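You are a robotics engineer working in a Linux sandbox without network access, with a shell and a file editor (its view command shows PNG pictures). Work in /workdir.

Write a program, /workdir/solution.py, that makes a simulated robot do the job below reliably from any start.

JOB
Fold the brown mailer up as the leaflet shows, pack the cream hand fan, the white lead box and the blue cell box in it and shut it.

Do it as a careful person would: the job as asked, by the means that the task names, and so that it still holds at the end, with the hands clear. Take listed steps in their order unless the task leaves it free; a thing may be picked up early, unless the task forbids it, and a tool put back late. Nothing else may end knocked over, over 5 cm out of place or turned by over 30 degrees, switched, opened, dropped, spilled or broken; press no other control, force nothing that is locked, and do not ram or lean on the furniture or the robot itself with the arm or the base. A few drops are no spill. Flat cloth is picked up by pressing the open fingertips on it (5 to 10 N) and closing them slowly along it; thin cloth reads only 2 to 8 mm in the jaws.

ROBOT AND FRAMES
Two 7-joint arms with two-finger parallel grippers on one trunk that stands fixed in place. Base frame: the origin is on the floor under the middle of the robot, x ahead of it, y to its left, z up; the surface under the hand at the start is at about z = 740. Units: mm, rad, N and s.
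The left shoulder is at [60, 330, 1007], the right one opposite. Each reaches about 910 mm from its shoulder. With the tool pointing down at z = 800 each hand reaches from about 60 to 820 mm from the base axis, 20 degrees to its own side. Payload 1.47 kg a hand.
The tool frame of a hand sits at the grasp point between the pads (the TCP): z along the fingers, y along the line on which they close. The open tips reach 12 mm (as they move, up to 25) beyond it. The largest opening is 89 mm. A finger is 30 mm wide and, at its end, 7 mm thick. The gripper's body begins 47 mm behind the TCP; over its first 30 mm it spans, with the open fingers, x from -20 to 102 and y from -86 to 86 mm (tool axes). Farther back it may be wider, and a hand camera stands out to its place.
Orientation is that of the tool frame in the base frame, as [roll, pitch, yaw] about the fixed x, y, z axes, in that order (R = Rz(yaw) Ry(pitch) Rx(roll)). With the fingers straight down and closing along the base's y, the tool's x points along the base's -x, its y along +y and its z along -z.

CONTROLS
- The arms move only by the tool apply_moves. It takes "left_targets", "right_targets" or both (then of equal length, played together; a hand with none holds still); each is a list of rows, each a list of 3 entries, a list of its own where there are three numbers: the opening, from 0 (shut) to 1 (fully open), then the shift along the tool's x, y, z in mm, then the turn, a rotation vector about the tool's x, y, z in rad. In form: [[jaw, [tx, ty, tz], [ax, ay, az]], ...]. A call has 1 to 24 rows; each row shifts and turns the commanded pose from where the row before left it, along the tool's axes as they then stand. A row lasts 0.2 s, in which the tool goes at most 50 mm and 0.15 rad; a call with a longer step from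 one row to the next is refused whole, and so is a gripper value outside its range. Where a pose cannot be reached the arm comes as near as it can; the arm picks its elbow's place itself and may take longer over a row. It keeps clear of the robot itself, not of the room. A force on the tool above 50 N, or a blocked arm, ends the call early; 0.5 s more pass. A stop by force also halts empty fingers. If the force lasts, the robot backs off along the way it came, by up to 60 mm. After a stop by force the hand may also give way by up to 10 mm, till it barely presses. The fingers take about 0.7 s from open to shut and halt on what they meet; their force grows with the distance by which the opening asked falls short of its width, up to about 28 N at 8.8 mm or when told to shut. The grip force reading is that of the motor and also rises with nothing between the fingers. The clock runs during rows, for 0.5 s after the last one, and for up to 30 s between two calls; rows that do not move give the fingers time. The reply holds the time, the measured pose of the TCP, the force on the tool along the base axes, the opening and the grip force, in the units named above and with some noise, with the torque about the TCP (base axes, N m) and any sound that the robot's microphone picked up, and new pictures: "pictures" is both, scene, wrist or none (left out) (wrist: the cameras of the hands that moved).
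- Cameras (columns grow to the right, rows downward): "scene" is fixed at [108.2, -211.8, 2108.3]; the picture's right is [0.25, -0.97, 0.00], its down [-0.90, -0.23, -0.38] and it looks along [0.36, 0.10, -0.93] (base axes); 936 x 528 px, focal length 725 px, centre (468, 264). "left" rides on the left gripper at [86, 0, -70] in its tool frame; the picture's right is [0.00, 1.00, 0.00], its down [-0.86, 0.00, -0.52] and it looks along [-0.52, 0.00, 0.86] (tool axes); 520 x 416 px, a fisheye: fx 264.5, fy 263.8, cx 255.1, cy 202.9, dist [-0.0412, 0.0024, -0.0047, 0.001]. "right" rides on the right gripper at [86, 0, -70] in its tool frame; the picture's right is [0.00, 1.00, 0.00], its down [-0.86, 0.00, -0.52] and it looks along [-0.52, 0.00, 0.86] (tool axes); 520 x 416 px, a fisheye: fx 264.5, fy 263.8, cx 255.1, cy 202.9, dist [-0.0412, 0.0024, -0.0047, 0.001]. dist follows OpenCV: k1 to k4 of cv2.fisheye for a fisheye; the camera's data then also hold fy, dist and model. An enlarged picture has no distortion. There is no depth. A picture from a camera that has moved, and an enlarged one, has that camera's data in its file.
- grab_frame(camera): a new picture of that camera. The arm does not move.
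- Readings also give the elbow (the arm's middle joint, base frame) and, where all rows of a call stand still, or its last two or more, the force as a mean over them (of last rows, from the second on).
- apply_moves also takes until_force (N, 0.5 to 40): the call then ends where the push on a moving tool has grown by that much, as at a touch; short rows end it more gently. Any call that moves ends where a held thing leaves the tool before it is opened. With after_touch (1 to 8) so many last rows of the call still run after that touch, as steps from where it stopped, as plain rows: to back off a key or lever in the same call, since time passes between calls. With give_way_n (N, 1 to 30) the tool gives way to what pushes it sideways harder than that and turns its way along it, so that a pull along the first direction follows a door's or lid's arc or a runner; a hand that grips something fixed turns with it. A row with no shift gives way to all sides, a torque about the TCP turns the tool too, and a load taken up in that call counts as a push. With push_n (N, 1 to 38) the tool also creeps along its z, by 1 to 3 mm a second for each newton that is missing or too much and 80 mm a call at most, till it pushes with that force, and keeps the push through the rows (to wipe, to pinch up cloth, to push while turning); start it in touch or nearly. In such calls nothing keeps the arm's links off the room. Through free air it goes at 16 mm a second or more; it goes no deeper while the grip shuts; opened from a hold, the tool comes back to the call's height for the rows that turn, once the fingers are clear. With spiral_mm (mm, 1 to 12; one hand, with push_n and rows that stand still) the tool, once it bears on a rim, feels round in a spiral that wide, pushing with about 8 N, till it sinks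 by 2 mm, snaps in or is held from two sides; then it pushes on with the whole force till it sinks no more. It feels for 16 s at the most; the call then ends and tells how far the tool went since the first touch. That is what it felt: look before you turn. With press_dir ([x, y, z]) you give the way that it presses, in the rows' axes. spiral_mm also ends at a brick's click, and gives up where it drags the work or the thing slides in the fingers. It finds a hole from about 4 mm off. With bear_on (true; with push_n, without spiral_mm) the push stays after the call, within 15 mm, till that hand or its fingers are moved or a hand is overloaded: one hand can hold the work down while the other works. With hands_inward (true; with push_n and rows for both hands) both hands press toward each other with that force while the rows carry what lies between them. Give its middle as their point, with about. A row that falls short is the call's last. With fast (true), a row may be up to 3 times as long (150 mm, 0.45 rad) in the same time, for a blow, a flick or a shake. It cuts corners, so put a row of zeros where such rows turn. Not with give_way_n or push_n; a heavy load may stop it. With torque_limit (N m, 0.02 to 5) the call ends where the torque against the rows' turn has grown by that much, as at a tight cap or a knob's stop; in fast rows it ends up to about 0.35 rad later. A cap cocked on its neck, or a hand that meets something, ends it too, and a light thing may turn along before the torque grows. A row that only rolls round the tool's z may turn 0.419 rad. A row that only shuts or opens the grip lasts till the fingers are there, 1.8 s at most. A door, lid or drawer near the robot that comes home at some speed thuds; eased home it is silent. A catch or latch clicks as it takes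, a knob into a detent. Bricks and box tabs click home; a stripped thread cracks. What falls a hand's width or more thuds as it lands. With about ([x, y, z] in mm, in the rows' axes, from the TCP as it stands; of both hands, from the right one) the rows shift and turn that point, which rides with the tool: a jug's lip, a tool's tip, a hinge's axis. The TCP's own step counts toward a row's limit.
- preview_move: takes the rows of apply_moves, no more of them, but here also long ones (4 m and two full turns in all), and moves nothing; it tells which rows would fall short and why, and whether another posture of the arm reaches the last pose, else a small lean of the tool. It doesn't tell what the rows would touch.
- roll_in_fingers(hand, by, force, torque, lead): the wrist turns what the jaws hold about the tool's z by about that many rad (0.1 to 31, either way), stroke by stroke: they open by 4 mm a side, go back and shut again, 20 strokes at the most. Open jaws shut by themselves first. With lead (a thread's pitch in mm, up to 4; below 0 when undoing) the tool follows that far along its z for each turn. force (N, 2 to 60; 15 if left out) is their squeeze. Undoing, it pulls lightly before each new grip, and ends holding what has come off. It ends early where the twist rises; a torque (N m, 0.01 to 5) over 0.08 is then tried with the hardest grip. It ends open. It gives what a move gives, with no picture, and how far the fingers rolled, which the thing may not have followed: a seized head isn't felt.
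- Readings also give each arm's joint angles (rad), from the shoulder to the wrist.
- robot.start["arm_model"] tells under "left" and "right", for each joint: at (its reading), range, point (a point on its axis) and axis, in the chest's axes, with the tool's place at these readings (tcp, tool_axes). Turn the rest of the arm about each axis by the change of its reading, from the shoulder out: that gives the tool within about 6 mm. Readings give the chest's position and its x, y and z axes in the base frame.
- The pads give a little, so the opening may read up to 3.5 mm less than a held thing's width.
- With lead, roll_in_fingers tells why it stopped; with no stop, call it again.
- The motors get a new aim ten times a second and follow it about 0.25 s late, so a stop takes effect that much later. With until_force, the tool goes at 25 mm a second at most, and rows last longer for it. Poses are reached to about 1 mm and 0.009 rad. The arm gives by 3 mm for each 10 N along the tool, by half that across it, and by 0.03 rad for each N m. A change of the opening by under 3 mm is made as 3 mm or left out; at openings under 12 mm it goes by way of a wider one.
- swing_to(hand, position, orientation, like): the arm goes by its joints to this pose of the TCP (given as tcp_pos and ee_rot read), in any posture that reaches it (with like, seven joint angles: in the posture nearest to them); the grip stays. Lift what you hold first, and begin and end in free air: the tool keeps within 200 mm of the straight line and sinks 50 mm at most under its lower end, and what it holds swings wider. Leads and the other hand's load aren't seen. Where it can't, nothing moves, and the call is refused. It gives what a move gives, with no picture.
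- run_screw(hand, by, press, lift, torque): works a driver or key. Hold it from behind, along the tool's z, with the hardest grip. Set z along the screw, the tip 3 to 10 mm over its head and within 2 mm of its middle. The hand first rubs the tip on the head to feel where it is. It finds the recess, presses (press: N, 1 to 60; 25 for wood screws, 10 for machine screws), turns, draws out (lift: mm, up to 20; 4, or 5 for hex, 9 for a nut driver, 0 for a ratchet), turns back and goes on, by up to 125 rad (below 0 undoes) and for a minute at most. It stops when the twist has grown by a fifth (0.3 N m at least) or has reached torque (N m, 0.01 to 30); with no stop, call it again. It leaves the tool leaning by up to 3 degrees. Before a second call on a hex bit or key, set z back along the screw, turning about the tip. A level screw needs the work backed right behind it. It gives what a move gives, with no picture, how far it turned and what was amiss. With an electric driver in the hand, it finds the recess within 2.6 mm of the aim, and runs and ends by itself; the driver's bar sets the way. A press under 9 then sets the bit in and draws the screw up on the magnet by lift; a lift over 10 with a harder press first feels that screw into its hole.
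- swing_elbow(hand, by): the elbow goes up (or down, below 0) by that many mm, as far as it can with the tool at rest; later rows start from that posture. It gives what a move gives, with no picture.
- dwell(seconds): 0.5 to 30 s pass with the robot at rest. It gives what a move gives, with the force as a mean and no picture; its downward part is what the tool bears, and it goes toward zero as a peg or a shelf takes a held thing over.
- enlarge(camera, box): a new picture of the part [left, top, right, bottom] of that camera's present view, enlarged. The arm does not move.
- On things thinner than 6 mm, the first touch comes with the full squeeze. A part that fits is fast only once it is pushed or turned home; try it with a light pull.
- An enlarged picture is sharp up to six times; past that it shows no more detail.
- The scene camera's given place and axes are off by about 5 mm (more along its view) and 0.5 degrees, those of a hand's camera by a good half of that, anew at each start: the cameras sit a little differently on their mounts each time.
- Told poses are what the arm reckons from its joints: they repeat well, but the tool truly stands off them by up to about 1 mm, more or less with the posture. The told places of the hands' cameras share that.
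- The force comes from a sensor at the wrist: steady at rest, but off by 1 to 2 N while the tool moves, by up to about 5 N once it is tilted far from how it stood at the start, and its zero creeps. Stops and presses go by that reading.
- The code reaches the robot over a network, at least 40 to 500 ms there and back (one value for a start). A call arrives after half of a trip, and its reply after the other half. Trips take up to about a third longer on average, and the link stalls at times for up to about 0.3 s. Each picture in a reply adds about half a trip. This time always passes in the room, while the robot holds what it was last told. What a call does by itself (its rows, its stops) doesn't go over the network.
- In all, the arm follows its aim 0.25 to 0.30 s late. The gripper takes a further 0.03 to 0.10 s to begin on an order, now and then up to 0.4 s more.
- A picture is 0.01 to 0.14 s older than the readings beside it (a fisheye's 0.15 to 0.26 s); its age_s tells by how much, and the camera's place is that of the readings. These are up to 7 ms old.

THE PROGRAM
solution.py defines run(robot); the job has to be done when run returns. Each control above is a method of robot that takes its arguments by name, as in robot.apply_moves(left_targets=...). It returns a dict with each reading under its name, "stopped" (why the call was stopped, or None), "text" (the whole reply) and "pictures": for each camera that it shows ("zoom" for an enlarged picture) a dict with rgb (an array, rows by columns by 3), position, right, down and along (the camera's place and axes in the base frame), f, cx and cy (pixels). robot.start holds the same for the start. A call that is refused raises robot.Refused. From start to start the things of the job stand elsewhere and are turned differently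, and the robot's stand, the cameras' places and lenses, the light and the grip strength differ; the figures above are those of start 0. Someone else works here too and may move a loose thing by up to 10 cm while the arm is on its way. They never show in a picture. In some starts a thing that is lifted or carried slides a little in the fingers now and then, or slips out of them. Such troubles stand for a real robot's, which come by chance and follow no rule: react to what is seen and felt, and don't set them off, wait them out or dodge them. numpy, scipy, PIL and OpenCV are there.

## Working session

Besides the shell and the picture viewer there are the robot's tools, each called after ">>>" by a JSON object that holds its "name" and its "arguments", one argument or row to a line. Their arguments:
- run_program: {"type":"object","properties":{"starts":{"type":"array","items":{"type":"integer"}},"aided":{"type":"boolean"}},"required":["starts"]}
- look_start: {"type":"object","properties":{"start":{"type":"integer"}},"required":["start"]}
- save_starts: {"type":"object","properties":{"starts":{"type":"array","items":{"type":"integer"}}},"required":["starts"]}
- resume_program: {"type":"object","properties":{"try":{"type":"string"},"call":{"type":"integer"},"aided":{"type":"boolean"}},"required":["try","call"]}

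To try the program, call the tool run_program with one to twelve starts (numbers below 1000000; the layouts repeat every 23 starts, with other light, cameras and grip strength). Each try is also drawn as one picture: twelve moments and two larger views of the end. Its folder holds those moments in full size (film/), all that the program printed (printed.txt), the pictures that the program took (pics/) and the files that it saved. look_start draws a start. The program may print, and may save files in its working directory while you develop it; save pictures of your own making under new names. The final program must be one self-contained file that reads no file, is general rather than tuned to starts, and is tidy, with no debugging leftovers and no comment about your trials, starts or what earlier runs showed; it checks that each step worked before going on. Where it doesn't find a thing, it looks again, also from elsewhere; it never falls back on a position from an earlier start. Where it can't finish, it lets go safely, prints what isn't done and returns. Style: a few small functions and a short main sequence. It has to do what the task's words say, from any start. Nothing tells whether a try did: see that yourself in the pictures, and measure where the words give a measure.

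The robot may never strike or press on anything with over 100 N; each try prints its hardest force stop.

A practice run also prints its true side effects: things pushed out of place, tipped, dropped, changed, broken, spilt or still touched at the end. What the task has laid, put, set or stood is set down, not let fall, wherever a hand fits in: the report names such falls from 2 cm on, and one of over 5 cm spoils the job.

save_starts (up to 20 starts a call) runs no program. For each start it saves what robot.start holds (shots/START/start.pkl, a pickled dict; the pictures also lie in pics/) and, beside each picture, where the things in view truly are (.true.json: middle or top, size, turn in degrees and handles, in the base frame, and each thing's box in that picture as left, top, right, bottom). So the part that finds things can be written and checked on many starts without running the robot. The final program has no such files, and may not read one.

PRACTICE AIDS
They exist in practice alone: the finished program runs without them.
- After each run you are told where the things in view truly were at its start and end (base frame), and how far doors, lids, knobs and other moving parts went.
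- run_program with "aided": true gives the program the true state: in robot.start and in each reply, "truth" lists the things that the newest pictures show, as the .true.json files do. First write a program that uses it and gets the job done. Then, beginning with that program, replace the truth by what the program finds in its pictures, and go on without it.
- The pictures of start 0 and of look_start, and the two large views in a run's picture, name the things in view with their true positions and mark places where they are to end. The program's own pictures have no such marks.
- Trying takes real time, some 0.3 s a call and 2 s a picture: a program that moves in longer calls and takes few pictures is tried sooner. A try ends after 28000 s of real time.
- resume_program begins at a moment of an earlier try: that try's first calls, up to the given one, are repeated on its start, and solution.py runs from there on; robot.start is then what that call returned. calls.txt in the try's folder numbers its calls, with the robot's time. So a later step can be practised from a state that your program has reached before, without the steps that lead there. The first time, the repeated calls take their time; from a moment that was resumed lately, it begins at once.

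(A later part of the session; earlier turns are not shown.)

>>> {"name": "run_program", "arguments": {
  "starts": [10,6,13,9,0,3],
  "aided": true
}}

```text
start 10: the program ran to its end; ended at 601 s after 284 calls; force stops 0; side effects: none; picture: runs/057_start10/film.png
truly, at the start (base frame, mm): brown mailer middle [378.0, 1.0, 741.0], turned -82.0 degrees; cream hand fan middle [364.0, 380.0, 761.0], turned -123.0 degrees; brown mailer inside top [382.0, 1.0, 743.0], turned -82.0 degrees; white lead box middle [549.0, -243.0, 750.0], turned -88.0 degrees; blue cell box middle [289.0, -343.0, 751.0], turned 120.0 degrees; brown mailer left back ear middle [466.0, 164.0, 741.0], turned to 0.0 degrees (shut 90.0, open 0.0); brown mailer left outer wall middle [357.0, 152.0, 741.0], turned to 0.0 degrees (shut 90.0, open 0.0); brown mailer right back ear middle [507.0, -133.0, 741.0], turned to 0.0 degrees (shut 90.0, open 0.0); brown mailer left wall top middle [352.0, 189.0, 741.0], turned to 0.0 degrees (shut 90.0, open 0.0); brown mailer back wall middle [488.0, 16.0, 741.0], turned to -0.0 degrees (shut 90.0, open 0.0); brown mailer left lid wing middle [580.0, 162.0, 741.0], turned to 0.0 degrees (shut 90.0, open 0.0); brown mailer right inner wall middle [409.0, -224.0, 741.0], turned to 0.0 degrees (shut 90.0, open 0.0); brown mailer left inner wall middle [347.0, 225.0, 741.0], turned to 0.0 degrees (shut 90.0, open 0.0); brown mailer right wall top middle [404.0, -187.0, 741.0], turned to 0.0 degrees (shut 90.0, open 0.0); brown mailer right lid wing middle [616.0, -101.0, 741.0], turned to 0.0 degrees (shut 90.0, open 0.0); brown mailer right outer wall middle [399.0, -150.0, 741.0], turned to 0.0 degrees (shut 90.0, open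 0.0)
truly, at the end (base frame, mm): brown mailer right wall top middle [442.0, -129.0, 810.0], turned to 86.8 degrees (shut 90.0, open 0.0); brown mailer left wall top middle [447.0, 102.0, 810.0], turned to 87.0 degrees (shut 90.0, open 0.0); brown mailer right lid wing middle [441.0, -119.0, 782.0], turned to 93.6 degrees (shut 90.0, open 0.0); brown mailer right outer wall middle [442.0, -132.0, 776.0], turned to 89.6 degrees (shut 90.0, open 0.0); brown mailer left outer wall middle [447.0, 105.0, 776.0], turned to 89.6 degrees (shut 90.0, open 0.0); brown mailer left lid wing middle [445.0, 91.0, 782.0], turned to 96.7 degrees (shut 90.0, open 0.0); brown mailer right inner wall middle [442.0, -125.0, 776.0], turned to 92.6 degrees (shut 90.0, open 0.0); brown mailer left inner wall middle [447.0, 98.0, 776.0], turned to 92.4 degrees (shut 90.0, open 0.0); brown mailer lid middle [445.0, -13.0, 808.0], turned to 90.0 degrees (shut 90.0, open 0.0); brown mailer tuck flap middle [371.0, -12.0, 776.0], turned to 89.7 degrees (shut 90.0, open 0.0); brown mailer front wall middle [368.0, -12.0, 775.0], turned to 89.2 degrees (shut 90.0, open 0.0); brown mailer back wall middle [521.0, -15.0, 776.0], turned to 91.1 degrees (shut 90.0, open 0.0)
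truly, parts that move: brown mailer left back ear turns from 90 (shut) to 0 (open) degrees: 0 at the start, -74.1 to 157.2 on the way, 89.7 at the end; brown mailer left outer wall turns from 90 (shut) to 0 (open) degrees: 0 at the start, -0.1 to 90 on the way, 89.6 at the end; brown mailer right back ear turns from 90 (shut) to 0 (open) degrees: 0 at the start, -74.1 to 162.7 on the way, 89.7 at the end; brown mailer left wall top turns from 90 (shut) to 0 (open) degrees: 0 at the start, 0 to 98.8 on the way, 87 at the end; brown mailer back wall turns from 90 (shut) to 0 (open) degrees: -0 at the start, -0 to 160.9 on the way, 91.1 at the end; brown mailer left lid wing turns from 90 (shut) to 0 (open) degrees: 0 at the start, -0.1 to 172 on the way, 96.7 at the end; brown mailer right inner wall turns from 90 (shut) to 0 (open) degrees: 0 at the start, 0 to 108.3 on the way, 92.6 at the end; brown mailer left inner wall turns from 90 (shut) to 0 (open) degrees: 0 at the start, 0 to 106.5 on the way, 92.4 at the end
['== shut the lid'] 1136s real

start 6: the program ran to its end; ended at 398 s after 185 calls; force stops 0; side effects: none; picture: runs/057_start6/film.png
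truly, at the start (base frame, mm): brown mailer middle [530.0, -21.0, 741.0], turned -84.0 degrees; cream hand fan middle [668.0, 297.0, 761.0], turned -102.0 degrees; brown mailer inside top [534.0, -20.0, 743.0], turned -84.0 degrees; white lead box middle [662.0, -371.0, 750.0], turned 111.0 degrees; blue cell box middle [692.0, -220.0, 751.0], turned -122.0 degrees; brown mailer left front ear middle [407.0, 118.0, 741.0], turned to -0.0 degrees (shut 90.0, open 0.0); brown mailer left outer wall middle [515.0, 131.0, 741.0], turned to 0.0 degrees (shut 90.0, open 0.0); brown mailer left wall top middle [511.0, 168.0, 741.0], turned to 0.0 degrees (shut 90.0, open 0.0); brown mailer left inner wall middle [508.0, 205.0, 741.0], turned to 0.0 degrees (shut 90.0, open 0.0); brown mailer front wall middle [420.0, -32.0, 741.0], turned to 0.0 degrees (shut 90.0, open 0.0); brown mailer left back ear middle [624.0, 139.0, 741.0], turned to 0.0 degrees (shut 90.0, open 0.0); brown mailer back wall middle [640.0, -10.0, 741.0], turned to -0.0 degrees (shut 90.0, open 0.0); brown mailer right front ear middle [436.0, -181.0, 741.0], turned to -0.0 degrees (shut 90.0, open 0.0); brown mailer right outer wall middle [545.0, -172.0, 741.0], turned to 0.0 degrees (shut 90.0, open 0.0); brown mailer right wall top middle [549.0, -210.0, 741.0], turned to 0.0 degrees (shut 90.0, open 0.0); brown mailer right inner wall middle [552.0, -246.0, 741.0], turned to 0.0 degrees (shut 90.0, open 0.0)
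truly, at the end (base frame, mm): brown mailer middle [508.0, -5.0, 741.0], turned -91.0 degrees; cream hand fan middle [628.0, 426.0, 761.0], turned -102.0 degrees; brown mailer inside top [512.0, -5.0, 743.0], turned -91.0 degrees; white lead box middle [662.0, -371.0, 750.0], turned 111.0 degrees; blue cell box middle [571.0, -361.0, 751.0], turned -122.0 degrees; brown mailer right lid wing middle [595.0, -139.0, 886.0], turned to 8.0 degrees (shut 90.0, open 0.0); brown mailer left lid wing middle [603.0, 126.0, 886.0], turned to 1.2 degrees (shut 90.0, open 0.0); brown mailer right inner wall middle [505.0, -184.0, 794.0], turned to 66.1 degrees (shut 90.0, open 0.0); brown mailer tuck flap middle [613.0, -7.0, 988.0], turned to -0.0 degrees (shut 90.0, open 0.0); brown mailer right front ear middle [450.0, -135.0, 782.0], turned to 62.4 degrees (shut 90.0, open 0.0); brown mailer left front ear middle [457.0, 117.0, 782.0], turned to 79.9 degrees (shut 90.0, open 0.0); brown mailer right wall top middle [505.0, -192.0, 760.0], turned to 28.3 degrees (shut 90.0, open 0.0); brown mailer left inner wall middle [512.0, 221.0, 744.0], turned to 1.1 degrees (shut 90.0, open 0.0); brown mailer left back ear middle [556.0, 114.0, 778.0], turned to 82.0 degrees (shut 90.0, open 0.0); brown mailer right back ear middle [552.0, -125.0, 778.0], turned to 83.8 degrees (shut 90.0, open 0.0); brown mailer left wall top middle [511.0, 185.0, 742.0], turned to 1.0 degrees (shut 90.0, open 0.0)
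truly, parts that move: brown mailer left front ear turns from 90 (shut) to 0 (open) degrees: -0 at the start, -18.8 to 157.3 on the way, 79.9 at the end; brown mailer left outer wall turns from 90 (shut) to 0 (open) degrees: 0 at the start, -0.1 to 7.2 on the way, 0.5 at the end; brown mailer left wall top turns from 90 (shut) to 0 (open) degrees: 0 at the start, 0 to 2.9 on the way, 1 at the end; brown mailer left inner wall turns from 90 (shut) to 0 (open) degrees: 0 at the start, 0 to 2.5 on the way, 1.1 at the end; brown mailer front wall turns from 90 (shut) to 0 (open) degrees: 0 at the start, 0 to 143.8 on the way, 73.9 at the end; brown mailer left back ear turns from 90 (shut) to 0 (open) degrees: 0 at the start, -73.9 to 158 on the way, 82 at the end; brown mailer back wall turns from 90 (shut) to 0 (open) degrees: -0 at the start, -0 to 160.9 on the way, 83.6 at the end; brown mailer right front ear turns from 90 (shut) to 0 (open) degrees: -0 at the start, -18.8 to 157.7 on the way, 62.4 at the end
Not done: could not fold the right side
['== fold the right side'] 852s real

start 13: the program ran to its end; ended at 414 s after 183 calls; force stops 0; side effects: none; picture: runs/057_start13/film.png
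truly, at the start (base frame, mm): brown mailer middle [508.0, -63.0, 741.0], turned -86.0 degrees; cream hand fan middle [608.0, 305.0, 761.0], turned -69.0 degrees; brown mailer inside top [512.0, -62.0, 743.0], turned -86.0 degrees; white lead box middle [643.0, -390.0, 750.0], turned -64.0 degrees; blue cell box middle [718.0, -297.0, 751.0], turned -61.0 degrees; brown mailer left wall top middle [495.0, 127.0, 741.0], turned to 0.0 degrees (shut 90.0, open 0.0); brown mailer left outer wall middle [497.0, 90.0, 741.0], turned to 0.0 degrees (shut 90.0, open 0.0); brown mailer left inner wall middle [492.0, 164.0, 741.0], turned to 0.0 degrees (shut 90.0, open 0.0); brown mailer left front ear middle [389.0, 79.0, 741.0], turned to -0.0 degrees (shut 90.0, open 0.0); brown mailer left back ear middle [606.0, 95.0, 741.0], turned to 0.0 degrees (shut 90.0, open 0.0); brown mailer right inner wall middle [524.0, -289.0, 741.0], turned to 0.0 degrees (shut 90.0, open 0.0); brown mailer right front ear middle [410.0, -220.0, 741.0], turned to -0.0 degrees (shut 90.0, open 0.0); brown mailer right wall top middle [521.0, -252.0, 741.0], turned to 0.0 degrees (shut 90.0, open 0.0); brown mailer right outer wall middle [519.0, -215.0, 741.0], turned to 0.0 degrees (shut 90.0, open 0.0); brown mailer front wall middle [398.0, -70.0, 741.0], turned to 0.0 degrees (shut 90.0, open 0.0); brown mailer back wall middle [618.0, -55.0, 741.0], turned to -0.0 degrees (shut 90.0, open 0.0)
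truly, at the end (base frame, mm): brown mailer middle [505.0, 0.0, 741.0], turned -89.0 degrees; cream hand fan middle [640.0, 456.0, 761.0], turned -68.0 degrees; brown mailer inside top [509.0, 0.0, 743.0], turned -89.0 degrees; white lead box middle [643.0, -390.0, 750.0], turned -64.0 degrees; blue cell box middle [579.0, -407.0, 751.0], turned -62.0 degrees; brown mailer left lid wing middle [581.0, 135.0, 887.0], turned to 1.3 degrees (shut 90.0, open 0.0); brown mailer right lid wing middle [583.0, -131.0, 887.0], turned to 7.9 degrees (shut 90.0, open 0.0); brown mailer tuck flap middle [586.0, 2.0, 990.0], turned to -0.0 degrees (shut 90.0, open 0.0); brown mailer left wall top middle [503.0, 116.0, 810.0], turned to 86.9 degrees (shut 90.0, open 0.0); brown mailer left outer wall middle [503.0, 119.0, 776.0], turned to 89.6 degrees (shut 90.0, open 0.0); brown mailer right wall top middle [507.0, -115.0, 810.0], turned to 85.3 degrees (shut 90.0, open 0.0); brown mailer left inner wall middle [503.0, 112.0, 776.0], turned to 92.5 degrees (shut 90.0, open 0.0); brown mailer right outer wall middle [507.0, -118.0, 776.0], turned to 89.6 degrees (shut 90.0, open 0.0); brown mailer right inner wall middle [507.0, -111.0, 777.0], turned to 94.1 degrees (shut 90.0, open 0.0); brown mailer lid middle [584.0, 2.0, 884.0], turned to -0.1 degrees (shut 90.0, open 0.0); brown mailer front wall middle [428.0, -1.0, 775.0], turned to 89.1 degrees (shut 90.0, open 0.0)
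truly, parts that move: brown mailer left wall top turns from 90 (shut) to 0 (open) degrees: 0 at the start, 0 to 98.6 on the way, 86.9 at the end; brown mailer left outer wall turns from 90 (shut) to 0 (open) degrees: 0 at the start, -0.1 to 89.8 on the way, 89.6 at the end; brown mailer left inner wall turns from 90 (shut) to 0 (open) degrees: 0 at the start, 0 to 105.1 on the way, 92.5 at the end; brown mailer left front ear turns from 90 (shut) to 0 (open) degrees: -0 at the start, -19 to 157.9 on the way, 89.6 at the end; brown mailer left back ear turns from 90 (shut) to 0 (open) degrees: 0 at the start, -74.5 to 156.3 on the way, 89.6 at the end; brown mailer right inner wall turns from 90 (shut) to 0 (open) degrees: 0 at the start, 0 to 108.1 on the way, 94.1 at the end; brown mailer right front ear turns from 90 (shut) to 0 (open) degrees: -0 at the start, -19 to 160.5 on the way, 89.6 at the end; brown mailer right wall top turns from 90 (shut) to 0 (open) degrees: 0 at the start, 0 to 98.5 on the way, 85.3 at the end
Not done: an arm falls short of its aim
['== cream hand fan'] 847s real

start 9: the program ran to its end; ended at 638 s after 269 calls; force stops 0; side effects: none; picture: runs/057_start9/film.png
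truly, at the start (base frame, mm): brown mailer middle [416.0, 52.0, 741.0], turned -85.0 degrees; cream hand fan middle [602.0, 395.0, 761.0], turned -81.0 degrees; brown mailer inside top [420.0, 52.0, 743.0], turned -85.0 degrees; white lead box middle [567.0, -196.0, 750.0], turned -133.0 degrees; blue cell box middle [682.0, -169.0, 751.0], turned -70.0 degrees; brown mailer right wall top middle [434.0, -137.0, 741.0], turned to 0.0 degrees (shut 90.0, open 0.0); brown mailer right outer wall middle [430.0, -100.0, 741.0], turned to 0.0 degrees (shut 90.0, open 0.0); brown mailer right inner wall middle [437.0, -174.0, 741.0], turned to 0.0 degrees (shut 90.0, open 0.0); brown mailer right back ear middle [539.0, -87.0, 741.0], turned to 0.0 degrees (shut 90.0, open 0.0); brown mailer right front ear middle [321.0, -108.0, 741.0], turned to -0.0 degrees (shut 90.0, open 0.0); brown mailer left outer wall middle [401.0, 204.0, 741.0], turned to 0.0 degrees (shut 90.0, open 0.0); brown mailer left wall top middle [398.0, 241.0, 741.0], turned to 0.0 degrees (shut 90.0, open 0.0); brown mailer left inner wall middle [394.0, 278.0, 741.0], turned to 0.0 degrees (shut 90.0, open 0.0); brown mailer left back ear middle [510.0, 212.0, 741.0], turned to 0.0 degrees (shut 90.0, open 0.0); brown mailer back wall middle [526.0, 63.0, 741.0], turned to -0.0 degrees (shut 90.0, open 0.0); brown mailer right lid wing middle [649.0, -59.0, 741.0], turned to 0.0 degrees (shut 90.0, open 0.0)
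truly, at the end (base frame, mm): brown mailer right wall top middle [455.0, -96.0, 810.0], turned to 86.1 degrees (shut 90.0, open 0.0); brown mailer left wall top middle [443.0, 134.0, 810.0], turned to 85.8 degrees (shut 90.0, open 0.0); brown mailer right lid wing middle [452.0, -87.0, 784.0], turned to 93.7 degrees (shut 90.0, open 0.0); brown mailer left lid wing middle [442.0, 124.0, 784.0], turned to 93.0 degrees (shut 90.0, open 0.0); brown mailer right outer wall middle [455.0, -100.0, 776.0], turned to 89.6 degrees (shut 90.0, open 0.0); brown mailer left outer wall middle [443.0, 137.0, 776.0], turned to 89.6 degrees (shut 90.0, open 0.0); brown mailer right inner wall middle [455.0, -92.0, 776.0], turned to 93.2 degrees (shut 90.0, open 0.0); brown mailer left inner wall middle [443.0, 130.0, 776.0], turned to 93.6 degrees (shut 90.0, open 0.0); brown mailer lid middle [450.0, 19.0, 810.0], turned to 88.5 degrees (shut 90.0, open 0.0); brown mailer front wall middle [372.0, 15.0, 775.0], turned to 89.3 degrees (shut 90.0, open 0.0); brown mailer back wall middle [525.0, 23.0, 776.0], turned to 91.0 degrees (shut 90.0, open 0.0)
truly, parts that move: brown mailer right wall top turns from 90 (shut) to 0 (open) degrees: 0 at the start, 0 to 98.7 on the way, 86.1 at the end; brown mailer right outer wall turns from 90 (shut) to 0 (open) degrees: 0 at the start, -0.1 to 90.1 on the way, 89.6 at the end; brown mailer right inner wall turns from 90 (shut) to 0 (open) degrees: 0 at the start, 0 to 107.3 on the way, 93.2 at the end; brown mailer right back ear turns from 90 (shut) to 0 (open) degrees: 0 at the start, -74.8 to 155.3 on the way, 89.7 at the end; brown mailer right front ear turns from 90 (shut) to 0 (open) degrees: -0 at the start, -14.9 to 160.1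 on the way, 89.6 at the end; brown mailer left outer wall turns from 90 (shut) to 0 (open) degrees: 0 at the start, -0.1 to 90 on the way, 89.6 at the end; brown mailer left wall top turns from 90 (shut) to 0 (open) degrees: 0 at the start, 0 to 98.8 on the way, 85.8 at the end; brown mailer left inner wall turns from 90 (shut) to 0 (open) degrees: 0 at the start, 0 to 108.4 on the way, 93.6 at the end
['== shut the lid'] 1146s real

start 0: the program ran to its end; ended at 544 s after 238 calls; force stops 0; side effects: none; picture: runs/057_start0/film.png
truly, at the start (base frame, mm): brown mailer middle [495.0, -150.0, 741.0], turned -64.0 degrees; cream hand fan middle [517.0, 300.0, 761.0], turned -126.0 degrees; brown mailer inside top [499.0, -148.0, 743.0], turned -64.0 degrees; white lead box middle [481.0, -487.0, 750.0], turned -179.0 degrees; blue cell box middle [610.0, -476.0, 751.0], turned -173.0 degrees; brown mailer left outer wall middle [428.0, -13.0, 741.0], turned to 0.0 degrees (shut 90.0, open 0.0); brown mailer left wall top middle [412.0, 21.0, 741.0], turned to 0.0 degrees (shut 90.0, open 0.0); brown mailer left back ear middle [528.0, 33.0, 741.0], turned to 0.0 degrees (shut 90.0, open 0.0); brown mailer left inner wall middle [396.0, 54.0, 741.0], turned to 0.0 degrees (shut 90.0, open 0.0); brown mailer left front ear middle [331.0, -63.0, 741.0], turned to -0.0 degrees (shut 90.0, open 0.0); brown mailer back wall middle [595.0, -101.0, 741.0], turned to -0.0 degrees (shut 90.0, open 0.0); brown mailer left lid wing middle [636.0, 67.0, 741.0], turned to 0.0 degrees (shut 90.0, open 0.0); brown mailer right front ear middle [463.0, -332.0, 741.0], turned to -0.0 degrees (shut 90.0, open 0.0); brown mailer front wall middle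 [396.0, -198.0, 741.0], turned to 0.0 degrees (shut 90.0, open 0.0); brown mailer right inner wall middle [595.0, -353.0, 741.0], turned to 0.0 degrees (shut 90.0, open 0.0); brown mailer lid middle [692.0, -53.0, 741.0], turned to -0.0 degrees (shut 90.0, open 0.0)
truly, at the end (base frame, mm): brown mailer middle [453.0, 1.0, 741.0], turned -88.0 degrees; brown mailer right wall top middle [458.0, -114.0, 810.0], turned to 85.9 degrees (shut 90.0, open 0.0); brown mailer left wall top middle [449.0, 116.0, 810.0], turned to 86.5 degrees (shut 90.0, open 0.0); brown mailer right outer wall middle [458.0, -117.0, 776.0], turned to 89.6 degrees (shut 90.0, open 0.0); brown mailer right lid wing middle [456.0, -104.0, 782.0], turned to 94.3 degrees (shut 90.0, open 0.0); brown mailer left outer wall middle [449.0, 120.0, 776.0], turned to 89.6 degrees (shut 90.0, open 0.0); brown mailer left lid wing middle [448.0, 102.0, 782.0], turned to 102.8 degrees (shut 90.0, open 0.0); brown mailer right inner wall middle [457.0, -110.0, 776.0], turned to 93.5 degrees (shut 90.0, open 0.0); brown mailer left inner wall middle [449.0, 112.0, 776.0], turned to 92.8 degrees (shut 90.0, open 0.0); brown mailer lid middle [454.0, 1.0, 808.0], turned to 90.3 degrees (shut 90.0, open 0.0); brown mailer tuck flap middle [379.0, -2.0, 775.0], turned to 89.4 degrees (shut 90.0, open 0.0); brown mailer front wall middle [376.0, -2.0, 775.0], turned to 89.2 degrees (shut 90.0, open 0.0); brown mailer back wall middle [529.0, 4.0, 776.0], turned to 91.1 degrees (shut 90.0, open 0.0)
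truly, parts that move: brown mailer left outer wall turns from 90 (shut) to 0 (open) degrees: 0 at the start, -0.1 to 90 on the way, 89.6 at the end; brown mailer left wall top turns from 90 (shut) to 0 (open) degrees: 0 at the start, 0 to 98.9 on the way, 86.5 at the end; brown mailer left back ear turns from 90 (shut) to 0 (open) degrees: 0 at the start, -73.9 to 158.2 on the way, 89.7 at the end; brown mailer left inner wall turns from 90 (shut) to 0 (open) degrees: 0 at the start, 0 to 107.1 on the way, 92.8 at the end; brown mailer left front ear turns from 90 (shut) to 0 (open) degrees: -0 at the start, -14.1 to 157.5 on the way, 89.6 at the end; brown mailer back wall turns from 90 (shut) to 0 (open) degrees: -0 at the start, -0.1 to 160.9 on the way, 91.1 at the end; brown mailer left lid wing turns from 90 (shut) to 0 (open) degrees: 0 at the start, -0.4 to 172 on the way, 102.8 at the end; brown mailer right front ear turns from 90 (shut) to 0 (open) degrees: -0 at the start, -14.1 to 158 on the way, 89.6 at the end
['== shut the lid'] 1076s real

start 3: the program ran to its end; ended at 651 s after 266 calls; force stops 0; side effects: none; picture: runs/057_start3/film.png
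truly, at the start (base frame, mm): brown mailer middle [428.0, -12.0, 741.0], turned -78.0 degrees; cream hand fan middle [591.0, 342.0, 761.0], turned -105.0 degrees; brown mailer inside top [432.0, -11.0, 743.0], turned -78.0 degrees; white lead box middle [666.0, -202.0, 750.0], turned 45.0 degrees; blue cell box middle [502.0, -318.0, 751.0], turned -153.0 degrees; brown mailer left outer wall middle [396.0, 137.0, 741.0], turned to 0.0 degrees (shut 90.0, open 0.0); brown mailer left wall top middle [388.0, 174.0, 741.0], turned to 0.0 degrees (shut 90.0, open 0.0); brown mailer left back ear middle [504.0, 158.0, 741.0], turned to 0.0 degrees (shut 90.0, open 0.0); brown mailer left inner wall middle [381.0, 210.0, 741.0], turned to 0.0 degrees (shut 90.0, open 0.0); brown mailer left front ear middle [290.0, 112.0, 741.0], turned to -0.0 degrees (shut 90.0, open 0.0); brown mailer back wall middle [537.0, 11.0, 741.0], turned to -0.0 degrees (shut 90.0, open 0.0); brown mailer right wall top middle [468.0, -197.0, 741.0], turned to 0.0 degrees (shut 90.0, open 0.0); brown mailer right outer wall middle [461.0, -161.0, 741.0], turned to 0.0 degrees (shut 90.0, open 0.0); brown mailer right front ear middle [353.0, -181.0, 741.0], turned to -0.0 degrees (shut 90.0, open 0.0); brown mailer right inner wall middle [476.0, -233.0, 741.0], turned to 0.0 degrees (shut 90.0, open 0.0); brown mailer left lid wing middle [617.0, 165.0, 741.0], turned to 0.0 degrees (shut 90.0, open 0.0)
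truly, at the end (base frame, mm): brown mailer right wall top middle [464.0, -112.0, 810.0], turned to 86.9 degrees (shut 90.0, open 0.0); brown mailer left wall top middle [454.0, 118.0, 810.0], turned to 87.9 degrees (shut 90.0, open 0.0); brown mailer right lid wing middle [462.0, -102.0, 782.0], turned to 93.9 degrees (shut 90.0, open 0.0); brown mailer right outer wall middle [464.0, -115.0, 776.0], turned to 89.6 degrees (shut 90.0, open 0.0); brown mailer left outer wall middle [453.0, 122.0, 776.0], turned to 89.6 degrees (shut 90.0, open 0.0); brown mailer left lid wing middle [453.0, 107.0, 782.0], turned to 97.2 degrees (shut 90.0, open 0.0); brown mailer right inner wall middle [464.0, -108.0, 776.0], turned to 92.4 degrees (shut 90.0, open 0.0); brown mailer left inner wall middle [454.0, 115.0, 776.0], turned to 91.5 degrees (shut 90.0, open 0.0); brown mailer lid middle [459.0, 3.0, 808.0], turned to 90.0 degrees (shut 90.0, open 0.0); brown mailer front wall middle [382.0, 0.0, 775.0], turned to 89.2 degrees (shut 90.0, open 0.0); brown mailer back wall middle [535.0, 7.0, 776.0], turned to 91.1 degrees (shut 90.0, open 0.0)
truly, parts that move: brown mailer left outer wall turns from 90 (shut) to 0 (open) degrees: 0 at the start, -0.1 to 90.1 on the way, 89.6 at the end; brown mailer left wall top turns from 90 (shut) to 0 (open) degrees: 0 at the start, 0 to 99 on the way, 87.9 at the end; brown mailer left back ear turns from 90 (shut) to 0 (open) degrees: 0 at the start, -73.3 to 158.3 on the way, 89.7 at the end; brown mailer left inner wall turns from 90 (shut) to 0 (open) degrees: 0 at the start, 0 to 106.8 on the way, 91.5 at the end; brown mailer left front ear turns from 90 (shut) to 0 (open) degrees: -0 at the start, -18.6 to 157.7 on the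 way, 89.6 at the end; brown mailer back wall turns from 90 (shut) to 0 (open) degrees: -0 at the start, -0 to 160.7 on the way, 91.1 at the end; brown mailer right wall top turns from 90 (shut) to 0 (open) degrees: 0 at the start, 0 to 98.3 on the way, 86.9 at the end; brown mailer right outer wall turns from 90 (shut) to 0 (open) degrees: 0 at the start, -0.2 to 89.9 on the way, 89.6 at the end
['== shut the lid'] 1240s real
```

```bash
cd /workdir/dev; ./cut 057_start6 "turn the right ears" "zzzz" 200 210 | grep -E "LOOK|==|!!|fold_side" | head -48
```

```text
== turn the right ears in
LOOK [500.    6.6 -88.6] moved [-1.5  0.3  0.1] miss 0.014 seen 0.98 l=-5 f=66 b=88 rfe=83 rbe=83 | true d=[ 1.5 -2.   0.6] t0 lfe=-3 rbe=84 rfe=81 rlw=8
== turn the left ears in
LOOK [499.7   6.7 -88.5] moved [-0.1 -0.2  0.1] miss 0.012 seen 0.98 l=-5 f=69 b=81 lfe=77 lbe=77 | true d=[ 1.7 -1.8  0.5] t0 lbe=83 lfe=80 rbe=84 rfe=80 rlw=8
== fold the right side
124 t268 fold_side:823 r[307 -10 136] F[-2  0 -1] g0
128 t275 fold_side:826 l[-49 -77  84] F[ 0 -1  0] g3
129 t277 fold_side:827 r[219 -10  66] F[ 1  1 -1] g0
130 t279 fold_side:828 l[-37 -76  44] F[0 0 2] g3 r[206 -10  69] F[-2  0 -2] g0
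131 t280 fold_side:829 l[-37 -75  44] F[-2 -3 14] g3
132 t284 fold_side:830 r[134 -10 111] F[ 0  0 -1] g0
133 t288 fold_side:832 r[63 -4 28] F[-13   1  30] g0
134 t293 fold_side:833 r[117 -14  16] F[-22  -3  -3] g0
135 t294 fold_side:834 r[ 96 -10  17] F[-1  0  0] g0
136 t296 fold_side:835 r[169 -10 140] F[ 0 -1  0] g0
137 t297 fold_side:836 l[-39 -76  35] F[0 0 1] g50
138 t298 fold_side:837 l[-38 -77 126] F[0 0 0] g50
LOOK [502.4  -0.7 -90.1] moved [ 7.4  2.5 -1.6] miss 0.017 seen 0.98 l=-5 f=75 b=88 ro=50 | true d=[ 1.3 -0.4  0.1] t0 lfe=80 rbe=84 rfe=81 riw=68 rlw=8 row=50 rwt=29
== fold the right side
144 t309 fold_side:823 r[306  -9 136] F[-3  0 -1] g0
148 t316 fold_side:826 l[-50 -77  83] F[0 0 1] g3
149 t318 fold_side:827 r[216 -10  66] F[-3  0 -1] g0
150 t320 fold_side:828 l[-37 -76  42] F[0 0 3] g3 r[205  -9  69] F[-3  0 -1] g0
151 t322 fold_side:829 l[-38 -76  42] F[-1 -3 14] g3
152 t326 fold_side:830 r[134 -10 112] F[-1 -1  0] g0
153 t330 fold_side:832 r[ 76 -10   8] F[ 0  0 -1] g0
154 t334 fold_side:833 r[155 -10  21] F[0 0 0] g0
155 t335 fold_side:834 r[115 -10  21] F[0 0 0] g0
156 t337 fold_side:835 r[171 -10 140] F[ 0  0 -1] g0
157 t340 fold_side:836 l[-39 -76  36] F[0 0 1] g50
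158 t341 fold_side:837 l[-37 -77 126] F[0 0 0] g50
LOOK [505.5  -6.3 -91. ] moved [ 5.6  3.1 -0.9] miss 0.034 seen 0.98 l=-6 f=75 b=89 ro=16 | true d=[-1.2 -1.5  0. ] t0 lbe=82 lfe=80 rbe=84 rfe=62 riw=66 rlw=8 row=16 rwt=28
== fold the right side
164 t354 fold_side:823 r[306 -10 136] F[-3  0 -1] g0
168 t362 fold_side:826 l[-50 -76  83] F[ 0 -1  0] g3
169 t363 fold_side:827 r[217 -10  66] F[-3  0 -1] g0
170 t365 fold_side:828 l[-39 -76  42] F[ 0 -1  1] g3 r[206 -10  69] F[-2  0 -1] g0
171 t366 fold_side:829 l[-39 -75  42] F[-3 -5 16] g3
172 t370 fold_side:830 r[134 -10 111] F[-1  0  0] g0
173 t374 fold_side:832 r[ 76 -10   9] F[ 0  0 -1] g0
174 t379 fold_side:833 r[155 -10  21] F[ 1  0 -1] g0
175 t381 fold_side:834 r[116 -10  21] F[1 0 0] g0
176 t383 fold_side:835 r[169  -9 140] F[ 0 -1  0] g0
177 t385 fold_side:836 l[-41 -76  36] F[0 0 0] g50
178 t386 fold_side:837 l[-40 -76 125] F[ 0 -1  0] g50
LOOK [509.5  -6.6 -91.3] moved [ 0.2  4.  -0.3] miss 0.035 seen 0.98 l=-7 f=75 b=89 ro=16 | true d=[-1.5 -1.5  0.3] t0 lbe=82 lfe=80 rbe=84 rfe=62 riw=66 rlw=8 rwt=28
```

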